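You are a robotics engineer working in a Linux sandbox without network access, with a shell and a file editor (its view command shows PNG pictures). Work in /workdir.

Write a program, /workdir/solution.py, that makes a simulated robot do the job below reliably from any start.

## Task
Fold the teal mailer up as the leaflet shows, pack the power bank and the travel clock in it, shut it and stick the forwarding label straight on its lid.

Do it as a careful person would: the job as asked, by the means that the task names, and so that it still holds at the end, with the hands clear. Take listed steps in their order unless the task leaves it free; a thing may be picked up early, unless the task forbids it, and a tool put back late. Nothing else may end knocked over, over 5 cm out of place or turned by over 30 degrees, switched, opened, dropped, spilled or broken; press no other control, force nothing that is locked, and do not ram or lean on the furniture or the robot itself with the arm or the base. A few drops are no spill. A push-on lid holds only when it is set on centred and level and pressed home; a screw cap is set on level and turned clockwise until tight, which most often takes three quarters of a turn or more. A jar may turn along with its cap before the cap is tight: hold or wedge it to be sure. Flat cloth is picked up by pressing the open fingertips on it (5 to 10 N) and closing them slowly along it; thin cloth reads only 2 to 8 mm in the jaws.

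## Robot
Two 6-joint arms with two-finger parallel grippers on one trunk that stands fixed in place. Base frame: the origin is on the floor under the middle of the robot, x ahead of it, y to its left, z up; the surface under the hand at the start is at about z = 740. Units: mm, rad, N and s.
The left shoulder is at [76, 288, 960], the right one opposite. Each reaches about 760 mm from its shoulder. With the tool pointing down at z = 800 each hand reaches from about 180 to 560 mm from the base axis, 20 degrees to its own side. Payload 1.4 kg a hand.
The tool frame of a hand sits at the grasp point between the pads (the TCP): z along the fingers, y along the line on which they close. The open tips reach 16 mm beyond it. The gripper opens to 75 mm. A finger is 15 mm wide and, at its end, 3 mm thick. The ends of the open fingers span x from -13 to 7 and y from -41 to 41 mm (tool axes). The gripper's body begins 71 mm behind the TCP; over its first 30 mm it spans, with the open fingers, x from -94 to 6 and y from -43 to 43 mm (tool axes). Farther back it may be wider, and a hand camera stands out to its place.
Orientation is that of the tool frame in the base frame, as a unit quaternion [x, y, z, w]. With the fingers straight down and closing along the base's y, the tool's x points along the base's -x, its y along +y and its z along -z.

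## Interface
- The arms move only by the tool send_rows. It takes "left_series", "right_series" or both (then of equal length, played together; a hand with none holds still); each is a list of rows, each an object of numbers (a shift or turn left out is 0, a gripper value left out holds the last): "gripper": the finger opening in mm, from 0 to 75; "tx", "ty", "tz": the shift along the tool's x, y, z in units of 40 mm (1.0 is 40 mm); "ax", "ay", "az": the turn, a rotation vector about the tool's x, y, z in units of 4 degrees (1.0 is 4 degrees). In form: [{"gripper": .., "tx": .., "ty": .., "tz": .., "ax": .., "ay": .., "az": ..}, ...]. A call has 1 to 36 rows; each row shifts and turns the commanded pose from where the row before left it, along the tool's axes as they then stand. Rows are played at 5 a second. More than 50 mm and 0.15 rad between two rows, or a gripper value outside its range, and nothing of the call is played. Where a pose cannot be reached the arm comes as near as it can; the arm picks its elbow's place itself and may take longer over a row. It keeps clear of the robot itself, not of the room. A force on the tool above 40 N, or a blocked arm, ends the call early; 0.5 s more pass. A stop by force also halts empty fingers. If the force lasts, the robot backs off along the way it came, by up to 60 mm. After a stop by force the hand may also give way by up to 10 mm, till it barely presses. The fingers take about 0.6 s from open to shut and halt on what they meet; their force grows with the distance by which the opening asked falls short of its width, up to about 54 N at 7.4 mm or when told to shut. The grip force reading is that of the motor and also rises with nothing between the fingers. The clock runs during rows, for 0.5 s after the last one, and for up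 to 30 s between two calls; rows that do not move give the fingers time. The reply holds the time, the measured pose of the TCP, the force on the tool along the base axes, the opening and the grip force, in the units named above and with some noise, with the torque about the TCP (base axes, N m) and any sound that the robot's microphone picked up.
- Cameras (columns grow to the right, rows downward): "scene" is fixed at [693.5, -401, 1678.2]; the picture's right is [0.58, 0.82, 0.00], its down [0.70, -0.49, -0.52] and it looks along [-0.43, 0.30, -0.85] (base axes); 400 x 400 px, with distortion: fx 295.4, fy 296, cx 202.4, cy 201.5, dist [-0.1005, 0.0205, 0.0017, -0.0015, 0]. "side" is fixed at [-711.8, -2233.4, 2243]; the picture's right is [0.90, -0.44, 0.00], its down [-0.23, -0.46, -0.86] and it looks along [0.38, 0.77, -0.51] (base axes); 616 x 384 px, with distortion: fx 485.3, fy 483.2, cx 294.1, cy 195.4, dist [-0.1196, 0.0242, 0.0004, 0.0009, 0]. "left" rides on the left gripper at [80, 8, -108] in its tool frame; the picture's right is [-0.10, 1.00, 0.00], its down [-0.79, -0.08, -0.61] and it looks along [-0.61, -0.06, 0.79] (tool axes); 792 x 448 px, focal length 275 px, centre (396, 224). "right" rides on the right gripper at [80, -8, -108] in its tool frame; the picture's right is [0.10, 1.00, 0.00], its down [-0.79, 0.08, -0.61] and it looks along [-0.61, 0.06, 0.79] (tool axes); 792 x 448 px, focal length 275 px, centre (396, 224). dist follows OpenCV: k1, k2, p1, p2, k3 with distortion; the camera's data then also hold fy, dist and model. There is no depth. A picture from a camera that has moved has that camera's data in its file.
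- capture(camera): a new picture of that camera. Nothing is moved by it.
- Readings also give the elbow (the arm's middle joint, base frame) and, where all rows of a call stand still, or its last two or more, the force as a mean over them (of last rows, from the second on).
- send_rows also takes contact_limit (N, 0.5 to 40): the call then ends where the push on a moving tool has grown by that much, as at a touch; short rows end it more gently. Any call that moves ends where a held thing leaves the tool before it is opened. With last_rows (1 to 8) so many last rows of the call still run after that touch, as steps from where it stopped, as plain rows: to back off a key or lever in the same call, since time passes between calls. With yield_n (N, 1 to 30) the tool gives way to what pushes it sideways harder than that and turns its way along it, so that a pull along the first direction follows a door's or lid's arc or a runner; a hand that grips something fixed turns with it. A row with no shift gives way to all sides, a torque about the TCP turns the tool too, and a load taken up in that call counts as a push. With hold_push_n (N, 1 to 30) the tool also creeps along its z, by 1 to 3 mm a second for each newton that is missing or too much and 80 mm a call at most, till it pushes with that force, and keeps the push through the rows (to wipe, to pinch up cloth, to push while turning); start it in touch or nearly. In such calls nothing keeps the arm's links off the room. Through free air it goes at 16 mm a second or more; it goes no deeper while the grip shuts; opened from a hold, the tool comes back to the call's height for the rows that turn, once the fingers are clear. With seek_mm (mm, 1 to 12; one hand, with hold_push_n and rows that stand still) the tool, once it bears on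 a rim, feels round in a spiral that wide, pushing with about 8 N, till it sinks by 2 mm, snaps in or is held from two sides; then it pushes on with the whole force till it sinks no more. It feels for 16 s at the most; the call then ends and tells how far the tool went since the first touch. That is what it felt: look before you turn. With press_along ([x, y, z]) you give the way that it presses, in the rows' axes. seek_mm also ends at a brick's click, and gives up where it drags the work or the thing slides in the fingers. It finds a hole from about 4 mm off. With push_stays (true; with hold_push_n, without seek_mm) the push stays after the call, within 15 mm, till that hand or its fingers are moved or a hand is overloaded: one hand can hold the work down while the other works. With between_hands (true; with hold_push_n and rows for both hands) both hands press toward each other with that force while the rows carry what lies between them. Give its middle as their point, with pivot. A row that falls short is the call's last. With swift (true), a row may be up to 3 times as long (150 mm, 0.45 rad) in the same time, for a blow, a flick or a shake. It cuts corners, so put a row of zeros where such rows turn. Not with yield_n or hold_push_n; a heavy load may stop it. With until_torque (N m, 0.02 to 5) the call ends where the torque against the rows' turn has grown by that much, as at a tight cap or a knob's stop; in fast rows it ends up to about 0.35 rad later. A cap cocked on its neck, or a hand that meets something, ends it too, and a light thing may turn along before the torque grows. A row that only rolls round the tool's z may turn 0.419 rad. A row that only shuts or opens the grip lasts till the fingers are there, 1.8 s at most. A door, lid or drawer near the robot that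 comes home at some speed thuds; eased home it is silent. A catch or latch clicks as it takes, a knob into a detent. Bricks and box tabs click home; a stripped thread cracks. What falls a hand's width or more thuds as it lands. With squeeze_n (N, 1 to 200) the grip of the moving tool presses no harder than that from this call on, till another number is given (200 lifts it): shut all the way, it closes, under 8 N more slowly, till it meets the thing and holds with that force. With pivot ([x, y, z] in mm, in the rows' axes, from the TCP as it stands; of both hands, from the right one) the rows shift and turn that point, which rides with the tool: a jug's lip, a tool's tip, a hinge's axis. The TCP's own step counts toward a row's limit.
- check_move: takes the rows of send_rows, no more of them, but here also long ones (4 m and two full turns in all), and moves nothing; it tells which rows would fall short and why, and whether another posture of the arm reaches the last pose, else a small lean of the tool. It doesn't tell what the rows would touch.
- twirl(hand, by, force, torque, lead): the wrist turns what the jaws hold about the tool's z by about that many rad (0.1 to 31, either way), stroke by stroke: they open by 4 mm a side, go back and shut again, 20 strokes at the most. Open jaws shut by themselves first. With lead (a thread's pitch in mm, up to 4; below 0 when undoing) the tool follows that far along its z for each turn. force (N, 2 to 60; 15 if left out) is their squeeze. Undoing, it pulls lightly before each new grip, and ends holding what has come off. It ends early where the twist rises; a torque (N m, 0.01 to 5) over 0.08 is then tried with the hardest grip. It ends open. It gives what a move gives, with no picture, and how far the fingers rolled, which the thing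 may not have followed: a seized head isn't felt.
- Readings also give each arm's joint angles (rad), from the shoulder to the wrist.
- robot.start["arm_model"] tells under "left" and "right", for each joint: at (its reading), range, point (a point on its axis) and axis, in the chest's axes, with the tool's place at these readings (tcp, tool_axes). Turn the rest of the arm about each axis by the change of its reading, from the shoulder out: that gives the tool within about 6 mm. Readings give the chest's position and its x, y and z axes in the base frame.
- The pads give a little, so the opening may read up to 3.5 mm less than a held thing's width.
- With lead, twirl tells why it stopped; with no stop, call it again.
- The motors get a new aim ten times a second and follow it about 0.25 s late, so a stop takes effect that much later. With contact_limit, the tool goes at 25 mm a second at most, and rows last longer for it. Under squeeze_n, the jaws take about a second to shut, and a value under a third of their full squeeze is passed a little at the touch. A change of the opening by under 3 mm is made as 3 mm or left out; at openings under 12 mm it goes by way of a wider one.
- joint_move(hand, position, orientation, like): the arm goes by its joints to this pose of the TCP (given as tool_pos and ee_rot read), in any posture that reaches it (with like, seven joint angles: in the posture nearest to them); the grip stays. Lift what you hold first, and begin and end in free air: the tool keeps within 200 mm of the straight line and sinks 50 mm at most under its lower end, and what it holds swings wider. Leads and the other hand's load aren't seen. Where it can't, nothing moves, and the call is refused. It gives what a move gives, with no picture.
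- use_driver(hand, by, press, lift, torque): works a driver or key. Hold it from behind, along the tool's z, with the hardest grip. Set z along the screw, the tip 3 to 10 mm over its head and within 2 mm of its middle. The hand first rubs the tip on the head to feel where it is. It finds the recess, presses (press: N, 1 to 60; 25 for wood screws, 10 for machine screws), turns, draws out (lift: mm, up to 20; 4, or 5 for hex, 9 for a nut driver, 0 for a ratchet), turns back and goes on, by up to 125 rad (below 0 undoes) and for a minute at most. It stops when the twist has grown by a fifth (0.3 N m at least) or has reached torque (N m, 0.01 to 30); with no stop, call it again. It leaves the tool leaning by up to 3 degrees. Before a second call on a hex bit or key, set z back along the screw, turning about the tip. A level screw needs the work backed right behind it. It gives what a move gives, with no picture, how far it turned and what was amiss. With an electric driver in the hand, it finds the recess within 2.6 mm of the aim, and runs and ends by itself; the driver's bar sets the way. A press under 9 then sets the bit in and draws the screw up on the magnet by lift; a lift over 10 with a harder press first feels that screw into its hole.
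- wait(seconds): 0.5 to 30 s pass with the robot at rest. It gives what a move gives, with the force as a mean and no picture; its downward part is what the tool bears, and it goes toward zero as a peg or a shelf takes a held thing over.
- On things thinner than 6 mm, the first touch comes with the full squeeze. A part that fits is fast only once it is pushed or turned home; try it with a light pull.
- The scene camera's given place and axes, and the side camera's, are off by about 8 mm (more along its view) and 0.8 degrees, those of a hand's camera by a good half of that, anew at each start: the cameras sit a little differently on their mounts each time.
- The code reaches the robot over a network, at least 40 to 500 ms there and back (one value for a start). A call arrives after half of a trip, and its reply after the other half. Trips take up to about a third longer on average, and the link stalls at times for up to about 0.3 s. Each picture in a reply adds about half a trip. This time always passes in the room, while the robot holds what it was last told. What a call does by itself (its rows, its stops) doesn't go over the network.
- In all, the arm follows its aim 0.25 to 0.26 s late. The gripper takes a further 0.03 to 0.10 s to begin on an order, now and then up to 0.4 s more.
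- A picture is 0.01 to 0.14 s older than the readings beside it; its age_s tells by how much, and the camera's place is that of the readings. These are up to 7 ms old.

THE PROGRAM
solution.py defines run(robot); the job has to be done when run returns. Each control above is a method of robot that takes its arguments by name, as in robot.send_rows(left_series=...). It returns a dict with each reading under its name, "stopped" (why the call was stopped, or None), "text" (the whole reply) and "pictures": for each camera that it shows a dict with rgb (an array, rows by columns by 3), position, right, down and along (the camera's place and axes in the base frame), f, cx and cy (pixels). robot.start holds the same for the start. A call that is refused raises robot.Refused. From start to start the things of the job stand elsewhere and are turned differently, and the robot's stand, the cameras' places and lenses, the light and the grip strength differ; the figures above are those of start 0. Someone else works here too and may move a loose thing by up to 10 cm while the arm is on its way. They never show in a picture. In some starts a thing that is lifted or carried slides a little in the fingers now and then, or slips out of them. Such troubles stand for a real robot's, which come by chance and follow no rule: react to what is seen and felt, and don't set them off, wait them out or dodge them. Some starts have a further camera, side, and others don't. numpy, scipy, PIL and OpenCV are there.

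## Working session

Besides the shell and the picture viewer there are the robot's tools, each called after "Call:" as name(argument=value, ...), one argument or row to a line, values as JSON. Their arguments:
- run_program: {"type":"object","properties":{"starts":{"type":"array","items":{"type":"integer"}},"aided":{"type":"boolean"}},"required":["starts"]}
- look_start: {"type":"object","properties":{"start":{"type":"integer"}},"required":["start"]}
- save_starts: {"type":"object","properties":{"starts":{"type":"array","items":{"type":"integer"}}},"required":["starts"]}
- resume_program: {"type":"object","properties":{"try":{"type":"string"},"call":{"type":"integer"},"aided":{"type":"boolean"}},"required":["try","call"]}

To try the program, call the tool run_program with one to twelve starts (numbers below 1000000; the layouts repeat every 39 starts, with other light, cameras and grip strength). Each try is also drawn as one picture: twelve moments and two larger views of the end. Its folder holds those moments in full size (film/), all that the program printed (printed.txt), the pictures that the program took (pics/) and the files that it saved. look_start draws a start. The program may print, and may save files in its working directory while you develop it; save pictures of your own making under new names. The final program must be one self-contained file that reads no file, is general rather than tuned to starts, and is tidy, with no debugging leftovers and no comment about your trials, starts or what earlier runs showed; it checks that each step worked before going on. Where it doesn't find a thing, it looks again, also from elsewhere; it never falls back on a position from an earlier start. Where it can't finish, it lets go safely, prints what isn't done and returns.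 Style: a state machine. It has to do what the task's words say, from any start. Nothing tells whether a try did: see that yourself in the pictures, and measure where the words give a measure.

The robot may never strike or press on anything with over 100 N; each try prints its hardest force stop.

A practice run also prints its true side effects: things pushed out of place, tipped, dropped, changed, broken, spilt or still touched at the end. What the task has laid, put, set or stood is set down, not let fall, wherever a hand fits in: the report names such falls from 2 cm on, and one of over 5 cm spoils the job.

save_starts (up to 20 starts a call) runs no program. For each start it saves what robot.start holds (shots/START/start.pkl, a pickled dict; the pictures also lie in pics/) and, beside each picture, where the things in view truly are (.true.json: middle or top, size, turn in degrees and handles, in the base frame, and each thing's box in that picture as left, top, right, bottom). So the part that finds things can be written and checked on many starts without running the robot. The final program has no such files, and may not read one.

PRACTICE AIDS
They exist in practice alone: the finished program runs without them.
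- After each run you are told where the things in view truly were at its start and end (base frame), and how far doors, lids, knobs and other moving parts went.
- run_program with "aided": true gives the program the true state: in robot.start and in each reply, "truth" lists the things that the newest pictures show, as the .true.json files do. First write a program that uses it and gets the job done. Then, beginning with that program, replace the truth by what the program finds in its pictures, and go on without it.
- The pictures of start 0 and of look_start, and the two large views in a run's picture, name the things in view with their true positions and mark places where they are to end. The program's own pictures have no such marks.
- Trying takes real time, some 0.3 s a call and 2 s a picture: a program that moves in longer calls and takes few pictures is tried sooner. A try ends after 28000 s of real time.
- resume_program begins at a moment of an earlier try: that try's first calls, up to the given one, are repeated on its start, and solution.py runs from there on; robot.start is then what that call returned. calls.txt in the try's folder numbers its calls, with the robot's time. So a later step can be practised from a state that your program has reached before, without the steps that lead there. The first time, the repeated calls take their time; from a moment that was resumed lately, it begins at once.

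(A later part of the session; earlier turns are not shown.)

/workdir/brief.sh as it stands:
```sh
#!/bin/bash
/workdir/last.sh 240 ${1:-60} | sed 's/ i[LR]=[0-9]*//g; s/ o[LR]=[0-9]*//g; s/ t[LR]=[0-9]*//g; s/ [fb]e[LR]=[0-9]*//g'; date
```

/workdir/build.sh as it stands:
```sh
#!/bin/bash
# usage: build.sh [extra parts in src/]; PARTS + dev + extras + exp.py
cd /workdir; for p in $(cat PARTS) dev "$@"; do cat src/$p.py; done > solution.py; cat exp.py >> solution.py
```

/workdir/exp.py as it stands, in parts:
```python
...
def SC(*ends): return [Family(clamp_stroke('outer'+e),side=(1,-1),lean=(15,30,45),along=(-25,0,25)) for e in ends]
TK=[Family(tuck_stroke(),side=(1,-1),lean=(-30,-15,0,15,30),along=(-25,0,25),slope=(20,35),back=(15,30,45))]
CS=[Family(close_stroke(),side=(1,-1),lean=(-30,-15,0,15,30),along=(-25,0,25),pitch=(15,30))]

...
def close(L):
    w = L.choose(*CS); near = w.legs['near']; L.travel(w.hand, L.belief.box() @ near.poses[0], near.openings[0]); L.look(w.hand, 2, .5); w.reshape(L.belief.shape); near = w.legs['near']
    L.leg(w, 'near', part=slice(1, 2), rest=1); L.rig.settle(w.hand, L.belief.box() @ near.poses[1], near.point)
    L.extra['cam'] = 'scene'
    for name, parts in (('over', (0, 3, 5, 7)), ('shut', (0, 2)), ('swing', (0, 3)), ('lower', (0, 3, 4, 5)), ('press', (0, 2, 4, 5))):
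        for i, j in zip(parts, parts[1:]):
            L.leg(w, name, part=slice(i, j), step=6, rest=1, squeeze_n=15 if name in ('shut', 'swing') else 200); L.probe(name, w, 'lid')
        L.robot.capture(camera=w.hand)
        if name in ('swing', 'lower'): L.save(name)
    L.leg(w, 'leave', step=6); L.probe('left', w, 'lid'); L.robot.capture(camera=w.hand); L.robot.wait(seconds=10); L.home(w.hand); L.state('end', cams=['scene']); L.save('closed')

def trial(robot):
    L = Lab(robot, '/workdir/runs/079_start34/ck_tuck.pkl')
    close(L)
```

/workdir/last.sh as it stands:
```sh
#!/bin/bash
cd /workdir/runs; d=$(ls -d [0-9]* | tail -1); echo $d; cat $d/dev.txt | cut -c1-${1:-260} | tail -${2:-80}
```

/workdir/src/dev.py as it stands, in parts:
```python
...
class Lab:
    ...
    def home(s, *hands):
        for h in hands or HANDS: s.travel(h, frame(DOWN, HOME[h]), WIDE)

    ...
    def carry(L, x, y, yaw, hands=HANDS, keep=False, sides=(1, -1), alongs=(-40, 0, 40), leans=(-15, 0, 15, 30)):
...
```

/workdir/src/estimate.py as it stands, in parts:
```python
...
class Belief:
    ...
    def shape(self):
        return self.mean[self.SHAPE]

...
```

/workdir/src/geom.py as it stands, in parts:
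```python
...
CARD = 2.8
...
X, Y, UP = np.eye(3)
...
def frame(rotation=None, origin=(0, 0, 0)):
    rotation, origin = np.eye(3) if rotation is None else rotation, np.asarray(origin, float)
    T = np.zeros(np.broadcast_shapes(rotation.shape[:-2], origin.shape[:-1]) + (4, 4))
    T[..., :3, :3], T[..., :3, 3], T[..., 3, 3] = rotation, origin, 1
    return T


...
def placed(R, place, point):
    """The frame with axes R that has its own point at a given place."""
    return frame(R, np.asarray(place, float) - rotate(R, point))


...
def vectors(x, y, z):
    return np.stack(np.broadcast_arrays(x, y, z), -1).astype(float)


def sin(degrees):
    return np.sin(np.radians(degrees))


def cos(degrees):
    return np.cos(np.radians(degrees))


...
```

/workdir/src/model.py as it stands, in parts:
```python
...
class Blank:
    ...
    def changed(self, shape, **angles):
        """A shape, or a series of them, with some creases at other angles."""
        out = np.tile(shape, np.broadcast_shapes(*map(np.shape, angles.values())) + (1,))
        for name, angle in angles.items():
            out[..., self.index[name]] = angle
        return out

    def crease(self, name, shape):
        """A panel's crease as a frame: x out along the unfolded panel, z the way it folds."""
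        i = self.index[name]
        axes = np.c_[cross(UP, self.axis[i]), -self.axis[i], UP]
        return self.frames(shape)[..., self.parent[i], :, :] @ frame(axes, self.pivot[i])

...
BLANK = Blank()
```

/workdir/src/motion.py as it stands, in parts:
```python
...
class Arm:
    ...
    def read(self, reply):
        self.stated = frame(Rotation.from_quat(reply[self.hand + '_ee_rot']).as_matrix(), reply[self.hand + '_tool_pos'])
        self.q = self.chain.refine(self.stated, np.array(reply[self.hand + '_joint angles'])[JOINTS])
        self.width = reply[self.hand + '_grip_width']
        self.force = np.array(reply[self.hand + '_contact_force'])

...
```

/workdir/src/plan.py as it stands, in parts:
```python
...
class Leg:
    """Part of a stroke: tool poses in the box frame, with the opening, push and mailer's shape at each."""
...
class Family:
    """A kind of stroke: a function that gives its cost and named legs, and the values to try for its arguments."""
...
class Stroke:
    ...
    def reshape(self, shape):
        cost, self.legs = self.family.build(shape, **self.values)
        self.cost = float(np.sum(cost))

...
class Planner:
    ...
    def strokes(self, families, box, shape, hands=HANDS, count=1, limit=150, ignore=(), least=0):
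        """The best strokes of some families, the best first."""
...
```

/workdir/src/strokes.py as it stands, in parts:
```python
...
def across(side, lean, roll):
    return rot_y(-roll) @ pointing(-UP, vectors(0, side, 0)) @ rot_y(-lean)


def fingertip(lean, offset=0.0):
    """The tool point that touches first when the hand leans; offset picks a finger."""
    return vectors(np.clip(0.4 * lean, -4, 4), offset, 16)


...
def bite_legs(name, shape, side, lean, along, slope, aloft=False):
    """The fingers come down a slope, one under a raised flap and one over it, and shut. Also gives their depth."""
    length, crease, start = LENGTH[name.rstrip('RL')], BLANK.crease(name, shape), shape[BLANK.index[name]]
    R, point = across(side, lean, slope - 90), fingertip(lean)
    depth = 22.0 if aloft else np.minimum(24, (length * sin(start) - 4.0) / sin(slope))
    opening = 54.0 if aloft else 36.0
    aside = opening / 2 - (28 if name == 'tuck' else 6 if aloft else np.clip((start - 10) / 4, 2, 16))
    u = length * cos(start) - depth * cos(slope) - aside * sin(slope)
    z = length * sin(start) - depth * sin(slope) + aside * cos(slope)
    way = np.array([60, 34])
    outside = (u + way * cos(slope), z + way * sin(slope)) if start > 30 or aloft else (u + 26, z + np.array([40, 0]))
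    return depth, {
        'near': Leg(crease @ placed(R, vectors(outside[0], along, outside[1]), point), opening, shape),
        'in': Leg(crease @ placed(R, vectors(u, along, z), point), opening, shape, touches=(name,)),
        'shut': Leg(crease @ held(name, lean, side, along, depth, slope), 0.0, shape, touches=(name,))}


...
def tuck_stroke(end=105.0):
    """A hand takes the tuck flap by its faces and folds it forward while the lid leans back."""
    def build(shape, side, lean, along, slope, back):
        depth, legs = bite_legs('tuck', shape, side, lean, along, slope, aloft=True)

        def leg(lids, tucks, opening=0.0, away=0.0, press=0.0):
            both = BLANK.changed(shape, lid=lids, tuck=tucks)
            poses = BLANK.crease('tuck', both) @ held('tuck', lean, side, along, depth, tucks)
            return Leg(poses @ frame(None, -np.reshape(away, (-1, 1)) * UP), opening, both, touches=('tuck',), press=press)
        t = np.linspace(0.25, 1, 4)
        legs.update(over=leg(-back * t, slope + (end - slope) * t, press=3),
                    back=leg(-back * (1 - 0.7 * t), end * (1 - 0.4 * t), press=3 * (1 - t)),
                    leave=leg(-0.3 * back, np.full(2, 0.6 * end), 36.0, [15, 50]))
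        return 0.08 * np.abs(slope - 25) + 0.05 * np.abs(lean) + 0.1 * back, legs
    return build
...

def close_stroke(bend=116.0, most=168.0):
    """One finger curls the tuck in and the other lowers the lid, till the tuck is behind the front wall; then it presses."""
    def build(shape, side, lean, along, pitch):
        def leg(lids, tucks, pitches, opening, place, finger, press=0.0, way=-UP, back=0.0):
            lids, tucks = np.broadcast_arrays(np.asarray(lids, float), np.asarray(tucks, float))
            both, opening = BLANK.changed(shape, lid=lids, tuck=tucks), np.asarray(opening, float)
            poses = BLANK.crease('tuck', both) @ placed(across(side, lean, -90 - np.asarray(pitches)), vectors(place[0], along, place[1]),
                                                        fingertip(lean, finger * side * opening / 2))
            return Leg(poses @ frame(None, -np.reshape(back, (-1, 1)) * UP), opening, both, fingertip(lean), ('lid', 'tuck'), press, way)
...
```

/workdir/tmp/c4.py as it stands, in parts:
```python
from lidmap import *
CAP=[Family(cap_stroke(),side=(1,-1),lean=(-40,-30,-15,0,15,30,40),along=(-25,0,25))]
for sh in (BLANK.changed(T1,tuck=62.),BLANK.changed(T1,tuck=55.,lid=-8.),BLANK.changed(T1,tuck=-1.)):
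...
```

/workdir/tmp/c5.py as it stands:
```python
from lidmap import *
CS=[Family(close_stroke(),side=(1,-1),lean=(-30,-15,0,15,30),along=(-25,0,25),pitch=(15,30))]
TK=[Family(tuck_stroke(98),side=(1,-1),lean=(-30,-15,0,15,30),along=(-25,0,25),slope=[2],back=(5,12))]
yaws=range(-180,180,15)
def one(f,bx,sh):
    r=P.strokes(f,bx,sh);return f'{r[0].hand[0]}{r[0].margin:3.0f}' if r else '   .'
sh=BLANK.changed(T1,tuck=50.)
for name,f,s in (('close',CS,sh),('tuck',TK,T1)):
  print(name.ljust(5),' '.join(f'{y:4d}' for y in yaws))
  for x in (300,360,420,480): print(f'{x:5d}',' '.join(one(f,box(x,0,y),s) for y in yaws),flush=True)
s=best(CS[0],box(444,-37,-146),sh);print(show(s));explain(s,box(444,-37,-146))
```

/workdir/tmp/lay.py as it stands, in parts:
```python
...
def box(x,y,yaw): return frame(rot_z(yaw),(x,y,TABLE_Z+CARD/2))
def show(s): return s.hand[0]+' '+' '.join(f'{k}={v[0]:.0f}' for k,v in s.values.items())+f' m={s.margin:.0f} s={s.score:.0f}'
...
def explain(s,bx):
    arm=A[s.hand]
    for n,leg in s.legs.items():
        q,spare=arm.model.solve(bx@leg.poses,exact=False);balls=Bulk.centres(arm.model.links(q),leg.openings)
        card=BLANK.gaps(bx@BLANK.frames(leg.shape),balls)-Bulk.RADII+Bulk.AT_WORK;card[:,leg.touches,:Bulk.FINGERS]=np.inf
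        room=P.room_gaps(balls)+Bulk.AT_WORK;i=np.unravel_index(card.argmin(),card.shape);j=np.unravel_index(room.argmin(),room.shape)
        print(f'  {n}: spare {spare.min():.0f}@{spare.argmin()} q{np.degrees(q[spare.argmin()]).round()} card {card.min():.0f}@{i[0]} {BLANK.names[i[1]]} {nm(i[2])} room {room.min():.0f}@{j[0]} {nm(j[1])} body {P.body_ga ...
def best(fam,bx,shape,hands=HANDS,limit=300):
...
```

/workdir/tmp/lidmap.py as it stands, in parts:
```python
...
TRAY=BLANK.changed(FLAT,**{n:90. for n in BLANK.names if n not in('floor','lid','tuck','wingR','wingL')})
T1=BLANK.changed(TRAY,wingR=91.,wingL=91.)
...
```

```bash
cd /workdir
python3 - <<'E'
s=open('src/strokes.py').read()
i=s.index('def close_stroke')
s=s[:i]+'''def close_stroke(bend=113.0, radius=42.0):
    """One finger bends the tuck in and the other lowers the lid, till the tuck is behind the front wall; then it presses."""
    def build(shape, side, lean, along):
        def leg(lids, tucks, pitches, opening, place, finger, press=0.0, back=0.0):
            lids, tucks = np.broadcast_arrays(np.asarray(lids, float), np.asarray(tucks, float))
            both, opening = BLANK.changed(shape, lid=lids, tuck=tucks), np.asarray(opening, float)
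            R = across(side, lean, -90 - np.asarray(pitches))
            poses = BLANK.crease('tuck', both) @ placed(R, vectors(place[0], along, place[1]), fingertip(lean, finger * side * opening / 2))
            return Leg(poses @ frame(None, -np.reshape(back, (-1, 1)) * UP), opening, both, fingertip(lean), ('lid', 'tuck'), press)

        def on_tuck(lids, tucks, gap=CARD / 2, **rest):
            tucks = np.asarray(tucks, float)
            place = radius * cos(tucks) + gap * sin(tucks), radius * sin(tucks) - gap * cos(tucks)
            opening = 2 * radius * cos(np.maximum(tucks, 95) / 2) + CARD * sin(bend / 2)
            return leg(lids, tucks, np.interp(tucks, [45, 100], [0, 90 - bend / 2]), opening, place, -1, **rest)

        def on_lid(lids, pitches, opening, **rest):
            return leg(lids, 90.0, pitches, opening, (-radius, -CARD / 2), 1, **rest)
        lid, tuck = shape[BLANK.index['lid']], shape[BLANK.index['tuck']]
        return 0.05 * np.abs(lean) + 0.05 * np.abs(along), {
            'near': on_tuck(lid, [tuck, tuck], np.array([14, 10]), back=[50, 0]),
            'over': on_tuck(lid + np.linspace(0, 12, 5), np.linspace(tuck, 95, 5), press=np.array([0, 4, 4.5, 4.5, 4.5])),
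            'shut': on_tuck(lid + 14, [(95 + bend) / 2, bend], press=4),
            'swing': on_tuck(np.linspace(lid + 14, 50, 4)[1:], np.full(3, bend), press=np.array([4, 3.5, 3])),
            'lower': on_tuck([58, 66, 72], np.full(3, bend), press=2.5),
            'press': on_lid([72, 76, 84, 92, 92], [45, 60, 62, 64, 64], [64, 72, 72, 72, 72], press=np.array([2, 3, 4, 5, 8])),
            'leave': on_lid([90, 90], 64, 72, back=[12, 70])}
    return build
'''
s=s.replace("""press=3),
                    back=leg(-back * (1 - 0.7 * t), end * (1 - 0.4 * t), press=3 * (1 - t)),""","""press=5),
                    back=leg(-back * (1 - t), end * (1 - 0.45 * t), press=4 * (1 - t)),""").replace("leave=leg(-0.3 * back, np.full(2, 0.6 * end), 36.0, [15, 50]))","leave=leg(0 * back, np.full(2, 0.55 * end), 36.0, [15, 50]))")
s=s.replace("return 0.08 * np.abs(slope - 25) + 0.05 * np.abs(lean) + 0.1 * back, legs","return 0.05 * np.abs(lean) + 0.2 * back, legs")
s=s.replace("aside = opening / 2 - (28 if name == 'tuck' else","aside = opening / 2 - (27 if name == 'tuck' else")
open('src/strokes.py','w').write(s)
s=open('exp.py').read()
s=s.replace(",along=(-25,0,25),pitch=(15,30))]",",along=(-25,0,25))]").replace("TK=[Family(tuck_stroke(),side=(1,-1),lean=(-30,-15,0,15,30),along=(-25,0,25),slope=(20,35),back=(15,30,45))]","TK=[Family(tuck_stroke(85),side=(1,-1),lean=(-30,-15,0,15,30),along=(-25,0,25),slope=[3],back=(5,10,15))]")
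s=s.replace("(('over', (0, 3, 5, 7)), ('shut', (0, 2)), ('swing', (0, 3)), ('lower', (0, 3, 4, 5)), ('press', (0, 2, 4, 5)))","(('over', (0, 3, 5)), ('shut', (0, 2)), ('swing', (0, 3)), ('lower', (0, 1, 2, 3)), ('press', (0, 2, 4, 5)))").replace(", squeeze_n=15 if name in ('shut', 'swing') else 200","")
i=s.index('def trial(')
s=s[:i]+'''def trial(robot):
    L = Lab(robot, '/workdir/runs/077_start34/ck_wingL.pkl')
    L.home(L.carry(400, 0, -55)); tuck(L); close(L)
'''
open('exp.py','w').write(s)
E
./build.sh; python3 dry.py 34; cd tmp; sed -i 's/,pitch=(15,30))/)/; s/tuck_stroke(98)/tuck_stroke(85)/; s/slope=\[2\],back=(5,12)/slope=[3],back=(5,10,15)/' c5.py; python3 c5.py | head -10
```

```text
708 chose left {'side': 1, 'lean': 30, 'along': 0, 'slope': 3, 'back': 10} margin 16 0.1s
726 chose left {'side': 1, 'lean': 30, 'along': 0} margin 12 0.1s
dry done, clock 99
close -180 -165 -150 -135 -120 -105  -90  -75  -60  -45  -30  -15    0   15   30   45   60   75   90  105  120  135  150  165
  300    .    .    .    .    . l  8    . r  8    .    .    .    .    . r  8 r 14 r 14 r 14 r 13 r 14 l 13 l 14 l 14 l 14 l  7
  360 l  8 r 10 r 12 r  9 r 13 r 13 l  8 l 13 l 13 l  9 l 12 l 10 r  8 r 13 r 13 r 13 r 13 r 13    . l 13 l 13 l 13 l 13 l 14
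  420 l  1 r 10 r 13 r 13 r 13 r  6    . l  6 l 13 l 12 l 13 l 10 r  1 r 11 r 13 r 13 r 12    .    .    . l 12 l 13 l 13 l 11
  480    . r  5 r 12 r 10    .    .    .    . l  0 l 10 l 12 l  5    . r  4 r  9 r 12    .    .    .    .    . l 12 l  9 l  4
tuck  -180 -165 -150 -135 -120 -105  -90  -75  -60  -45  -30  -15    0   15   30   45   60   75   90  105  120  135  150  165
  300 l 14 l 11 r 11 r 11 r 14 l 14 l 16 l 18 l 15 l 11 l 11 r 11 r 14 r 16 r 18 r 18 r 10 r  5    . l  5 l 10 l 16 l 16 l 15
  360 l 15 l 12 r 10 r 14 r 15 r 14 l 15 l 14 l 15 l 15 l 10 r 12 r 15 r 13 r 15 r 15 r  9    .    .    . l  9 l 14 l 15 l 13
  420 l  4 l 10 r 11 r 14 r 14 r  7 l  5 l  8 l 14 l 15 l 11 r 10 r  4 r 14 r 15 r 12 r  4    .    .    . l  4 l 12 l 16 l 13
  480    .    . r 12 r  6    .    .    .    .    . l  6 l 12    .    .    . r  8 r 10    .    .    .    .    . l 10 l  8    .Exception ignored on flushing sys.stdout:
BrokenPipeError: [Errno 32] Broken pipe
```

Call:
resume_program(
  try="077_start34",
  call=694,
  aided=true,
)

```text
start 34: the program ran to its end; ended at 1506 s after 75 calls; force stops 0; side effects: none; picture: runs/081_start34/film.png
truly, at the start (base frame, mm): teal mailer middle [417.0, -26.0, 741.0], turned -120.0 degrees; power bank middle [588.0, -297.0, 748.0], turned -177.0 degrees; teal mailer inside top [420.0, -28.0, 743.0], turned -120.0 degrees; travel clock middle [507.0, -442.0, 749.0], turned -10.0 degrees; forwarding label middle [557.0, 295.0, 815.0], turned -127.0 degrees; teal mailer right inner wall middle [323.0, -190.0, 741.0], turned to 0.0 degrees (shut 90.0, open 0.0); teal mailer right wall top middle [340.0, -161.0, 741.0], turned to -0.0 degrees (shut 90.0, open 0.0); teal mailer right outer wall middle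 [357.0, -130.0, 741.0], turned to -0.0 degrees (shut 90.0, open 0.0); teal mailer right front ear middle [287.0, -78.0, 741.0], turned to -0.0 degrees (shut 90.0, open 0.0); teal mailer front wall middle [341.0, 17.0, 741.0], turned to 0.0 degrees (shut 90.0, open 0.0); teal mailer right back ear middle [437.0, -165.0, 741.0], turned to -0.0 degrees (shut 90.0, open 0.0); teal mailer left front ear middle [396.0, 112.0, 741.0], turned to -0.0 degrees (shut 90.0, open 0.0); teal mailer left outer wall middle [477.0, 78.0, 741.0], turned to -0.0 degrees (shut 90.0, open 0.0); teal mailer back wall middle [493.0, -70.0, 741.0], turned to -0.0 degrees (shut 90.0, open 0.0); teal mailer right lid wing middle [519.0, -200.0, 741.0], turned to 0.0 degrees (shut 90.0, open 0.0); teal mailer left wall top middle [494.0, 108.0, 741.0], turned to -0.0 degrees (shut 90.0, open 0.0)
truly, at the end (base frame, mm): teal mailer middle [429.0, 10.0, 741.0], turned -57.0 degrees; power bank middle [410.0, 39.0, 751.0], turned 123.0 degrees; teal mailer inside top [432.0, 13.0, 743.0], turned -57.0 degrees; travel clock middle [449.0, -12.0, 752.0], turned 123.0 degrees; forwarding label middle [557.0, 295.0, 815.0], turned -127.0 degrees; teal mailer left wall top middle [382.0, 82.0, 805.0], turned to 84.0 degrees (shut 90.0, open 0.0); teal mailer left lid wing middle [384.0, 73.0, 818.0], turned to 90.9 degrees (shut 90.0, open 0.0); teal mailer left outer wall middle [380.0, 85.0, 773.0], turned to 89.6 degrees (shut 90.0, open 0.0); teal mailer left inner wall middle [384.0, 79.0, 774.0], turned to 95.3 degrees (shut 90.0, open 0.0); teal mailer tuck flap middle [378.0, -22.0, 861.0], turned to 52.0 degrees (shut 90.0, open 0.0); teal mailer right lid wing middle [468.0, -55.0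, 818.0], turned to 91.9 degrees (shut 90.0, open 0.0); teal mailer lid middle [438.0, 16.0, 837.0], turned to 53.3 degrees (shut 90.0, open 0.0); teal mailer front wall middle [382.0, -20.0, 773.0], turned to 90.6 degrees (shut 90.0, open 0.0); teal mailer right wall top middle [475.0, -61.0, 804.0], turned to 92.4 degrees (shut 90.0, open 0.0); teal mailer right outer wall middle [477.0, -64.0, 773.0], turned to 89.6 degrees (shut 90.0, open 0.0); teal mailer right inner wall middle [473.0, -58.0, 773.0], turned to 87.0 degrees (shut 90.0, open 0.0)
truly, parts that move: teal mailer right inner wall turns from 90 (shut) to 0 (open) degrees: 0 at the start, 0 to 87 on the way, 87 at the end; teal mailer right wall top turns from 90 (shut) to 0 (open) degrees: -0 at the start, -0 to 92.6 on the way, 92.4 at the end; teal mailer right outer wall turns from 90 (shut) to 0 (open) degrees: -0 at the start, -0 to 89.6 on the way, 89.6 at the end; teal mailer right front ear turns from 90 (shut) to 0 (open) degrees: -0 at the start, -0 to 89.5 on the way, 89.5 at the end; teal mailer front wall turns from 90 (shut) to 0 (open) degrees: 0 at the start, 0 to 91.2 on the way, 90.6 at the end; teal mailer right back ear turns from 90 (shut) to 0 (open) degrees: -0 at the start, -0 to 89.5 on the way, 89.5 at the end; teal mailer left front ear turns from 90 (shut) to 0 (open) degrees: -0 at the start, -0 to 89.5 on the way, 89.5 at the end; teal mailer left outer wall turns from 90 (shut) to 0 (open) degrees: -0 at the start, -0 to 89.6 on the way, 89.6 at the end
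```

```bash
cd /workdir; ./brief.sh | grep -v look | sed 's/ wing[LR]=9.//g'
```

```text
081_start34
694 carry left {'side': array([-1.]), 'lean': array([15.]), 'along': array([-40.])} 13.75
703 clamped tip [-35.5 -52.   38.3] w 2.6 F [0.5 0.5 0.4] | [434.0, -2.0, 742.0] -71.0 1 b=90 f=91
708 shifted tip [-34.6 -49.7  37.9] w 2.6 F [ 2.9 -2.2 -0.1] | [409.0, 2.0, 742.0] -54.0 0 b=90 f=91
714 chose left {'side': 1, 'lean': 30, 'along': 0, 'slope': 3, 'back': 10} margin 17 0.1s
720 in tip [34.  -2.1 -0.8] r 34 a -1 w 54.1 F [ 1.7 -5.8 -2.3] | [409.0, 2.0, 741.0] -54.0 0 b=90 f=91
722 shut tip [34.2 -2.5  1.6] r 34 a 3 w 2.1 F [ 2.9 -5.7 -3.6] | [409.0, 3.0, 741.0] -55.0 0 b=90 f=91
724 over tip [ 6.2 -3.  17.6] r 19 a 71 w 1.9 F [7.7 0.2 1.1] | [408.0, 2.0, 748.0] -56.0 7 b=89 f=91 tuck=81
725  | [408.0, 2.0, 748.0] -56.0 7 b=89 f=91 tuck=81
727 back tip [22.6 -5.6 27. ] r 35 a 50 w 1.9 F [-0.  -1.1  0. ] | [413.0, 1.0, 742.0] -56.0 0 b=90 f=91 tuck=46
731 tucked | [413.0, 1.0, 741.0] -56.0 0 b=90 f=91 tuck=43
732 free | [413.0, 1.0, 741.0] -56.0 0 f=91 tuck=43
732 checkpoint tuck
732 chose left {'side': 1, 'lean': 30, 'along': 0} margin 12 0.1s
740 over tip [105.3   4.   29.2] r 109 a 15 w 59.0 F [4.2 2.5 1.4] | [413.0, 1.0, 741.0] -56.0 0 b=91 f=91 lid=13 tuck=70
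742 over tip [80.9  3.7 50.3] r 95 a 32 w 59.2 F [6.1 0.5 0.5] | [413.0, 1.0, 741.0] -56.0 0 b=91 f=91 lid=26 tuck=78
745 shut tip [71.   3.2 54.7] r 90 a 38 w 48.8 F [ 7.1 -0.4  2.3] | [415.0, 2.0, 741.0] -55.0 0 b=91 f=91 lid=29 tuck=93
748 swing tip [25.3  3.3 84.4] r 88 a 73 w 48.6 F [ 2.7 -2.4  0.6] | [426.0, 9.0, 741.0] -57.0 0 b=91 f=91 lid=67 tuck=73
749 checkpoint swing
751 lower tip [19.5  3.2 89.1] r 91 a 78 w 48.6 F [3.7 0.2 0.1] | [426.0, 9.0, 741.0] -57.0 0 f=91 lid=72 tuck=68
753 lower tip [ 4.1  3.8 91.8] r 92 a 87 w 48.6 F [ 3.2 -0.3  0.8] | [428.0, 10.0, 741.0] -57.0 0 f=91 lid=79 tuck=66
755 lower tip [-4.5  4.  92.3] r 92 a 93 w 48.6 F [3.1 0.7 0.3] | [429.0, 10.0, 741.0] -57.0 0 f=91 lid=84 tuck=65
756 checkpoint lower
758 press tip [-1.8  4.3 98.2] r 98 a 91 w 69.8 F [-1.9  0.4 -0.4] | [429.0, 11.0, 741.0] -57.0 0 f=91 lid=83 tuck=52
760 press tip [-14.3   3.1  96.8] r 98 a 98 w 69.8 F [11.4  1.9  1.5] | [429.0, 11.0, 741.0] -57.0 0 f=91 lid=86 tuck=52
762 press tip [-15.2   3.3  96.4] r 98 a 99 w 69.9 F [13.1  7.5  2.3] | [429.0, 11.0, 741.0] -57.0 0 f=91 lid=86 tuck=52
765 left tip [ 39.1  31.2 125.8] r 132 a 73 w 69.6 F [-1.4 -5.5 -0.2] | [428.0, 10.0, 741.0] -57.0 0 f=91 lid=57 tuck=52
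769 end | [429.0, 10.0, 741.0] -57.0 0 f=91 lid=53 tuck=52
769 checkpoint closed
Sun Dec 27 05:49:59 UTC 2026
```

```bash
cd /workdir
cd tmp; cat > c6.py <<'E'
from lidmap import *
yaws=range(-180,180,15)
def one(f,bx,sh):
    r=P.strokes(f,bx,sh);return f'{r[0].hand[0]}{r[0].margin:3.0f}' if r else '   .'
for name,sh in (('wings',T1),('flat',TRAY)):
  f=[Family(tuck_stroke(108),side=(1,-1),lean=(-75,-60,-45,-30,30,45,60,75),along=(-45,-25,0,25,45),slope=[3],back=[3])]
  print(name.ljust(5),' '.join(f'{y:4d}' for y in yaws))
  for x in (300,360,420,480): print(f'{x:5d}',' '.join(one(f,box(x,0,y),sh) for y in yaws),flush=True)
  for y in (-150,-120,-90):
    s=best(f[0],box(400,0,y),sh);print(y,show(s))
explain(s,box(400,0,-90))
E
python3 c6.py
```

```text
wings -180 -165 -150 -135 -120 -105  -90  -75  -60  -45  -30  -15    0   15   30   45   60   75   90  105  120  135  150  165
  300    .    .    .    .    .    .    .    .    .    .    .    .    .    .    .    .    .    .    .    .    .    .    .    .
  360    .    .    .    .    .    .    .    .    .    .    .    .    .    .    .    .    .    .    .    .    .    .    .    .
  420    .    .    .    .    .    .    .    .    .    .    .    .    .    .    .    .    .    .    .    .    .    .    .    .
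  480    . r  1 r  3    .    .    .    .    .    .    . l  3 l  1    .    .    . r  3    .    .    .    .    . l  2    .    .
-150 r side=-1 lean=60 along=45 slope=3 back=3 m=-9 s=-13
-120 r side=-1 lean=75 along=45 slope=3 back=3 m=-14 s=-18
-90 r side=1 lean=-75 along=-45 slope=3 back=3 m=-8 s=-12
flat  -180 -165 -150 -135 -120 -105  -90  -75  -60  -45  -30  -15    0   15   30   45   60   75   90  105  120  135  150  165
  300    .    .    .    .    .    .    .    .    .    .    .    .    .    .    .    .    .    .    .    .    .    .    .    .
  360    .    .    .    .    .    .    .    .    .    .    .    .    .    .    .    .    .    .    .    .    .    .    .    .
  420    .    .    .    .    .    .    .    .    .    .    .    .    .    .    .    .    .    .    .    .    .    .    .    .
  480 r  3 r  1 r  3    .    .    .    .    .    .    . l  3 l  1 l  3    .    . r  3 r  0 r  0    . l  0 l  0 l  2    .    .
-150 r side=-1 lean=60 along=45 slope=3 back=3 m=-9 s=-13
-120 r side=-1 lean=75 along=45 slope=3 back=3 m=-14 s=-18
-90 r side=1 lean=-75 along=-45 slope=3 back=3 m=-8 s=-12
  near: spare -5@0 q[ 10.  26. 106.  14.  18. 123.] card 31@1 wingR palm room 173@1 palm body 252
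  in: spare -5@0 q[ 10.  34. 109.   2.  18. 123.] card 9@0 wingR palm room 139@0 palm body 247
  shut: spare -5@0 q[ 10.  34. 110.   2.  18. 123.] card 1@0 wingR fin room 139@0 palm body 246
  over: spare -8@3 q[ 11.  49. 128. -96.  26.  84.] card -5@0 wingR fin room 113@3 wrist body 128
  back: spare 2@0 q[ 11.  45. 129. -86.  26.  89.] card 0@0 wingR palm room 123@3 palm body 129
  leave: spare 10@1 q[  3.  30. 133. -47.  18.  96.] card 9@0 wingR fin room 125@0 palm body 171
```

```bash
cd /workdir; ls; wc -l src/*.py exp.py
```

```text
PARTS
brief.sh
build.sh
dry.py
exp.py
last.sh
old
pics
pics.py
runs
shots
solution.py
src
start0
tmp
    54 src/body.py
   244 src/dev.py
    66 src/edges.py
   193 src/estimate.py
   139 src/geom.py
   141 src/kin.py
   105 src/lab.py
    39 src/lab2.py
   144 src/model.py
   158 src/motion.py
   187 src/plan.py
   326 src/strokes.py
   101 exp.py
  1897 total
```

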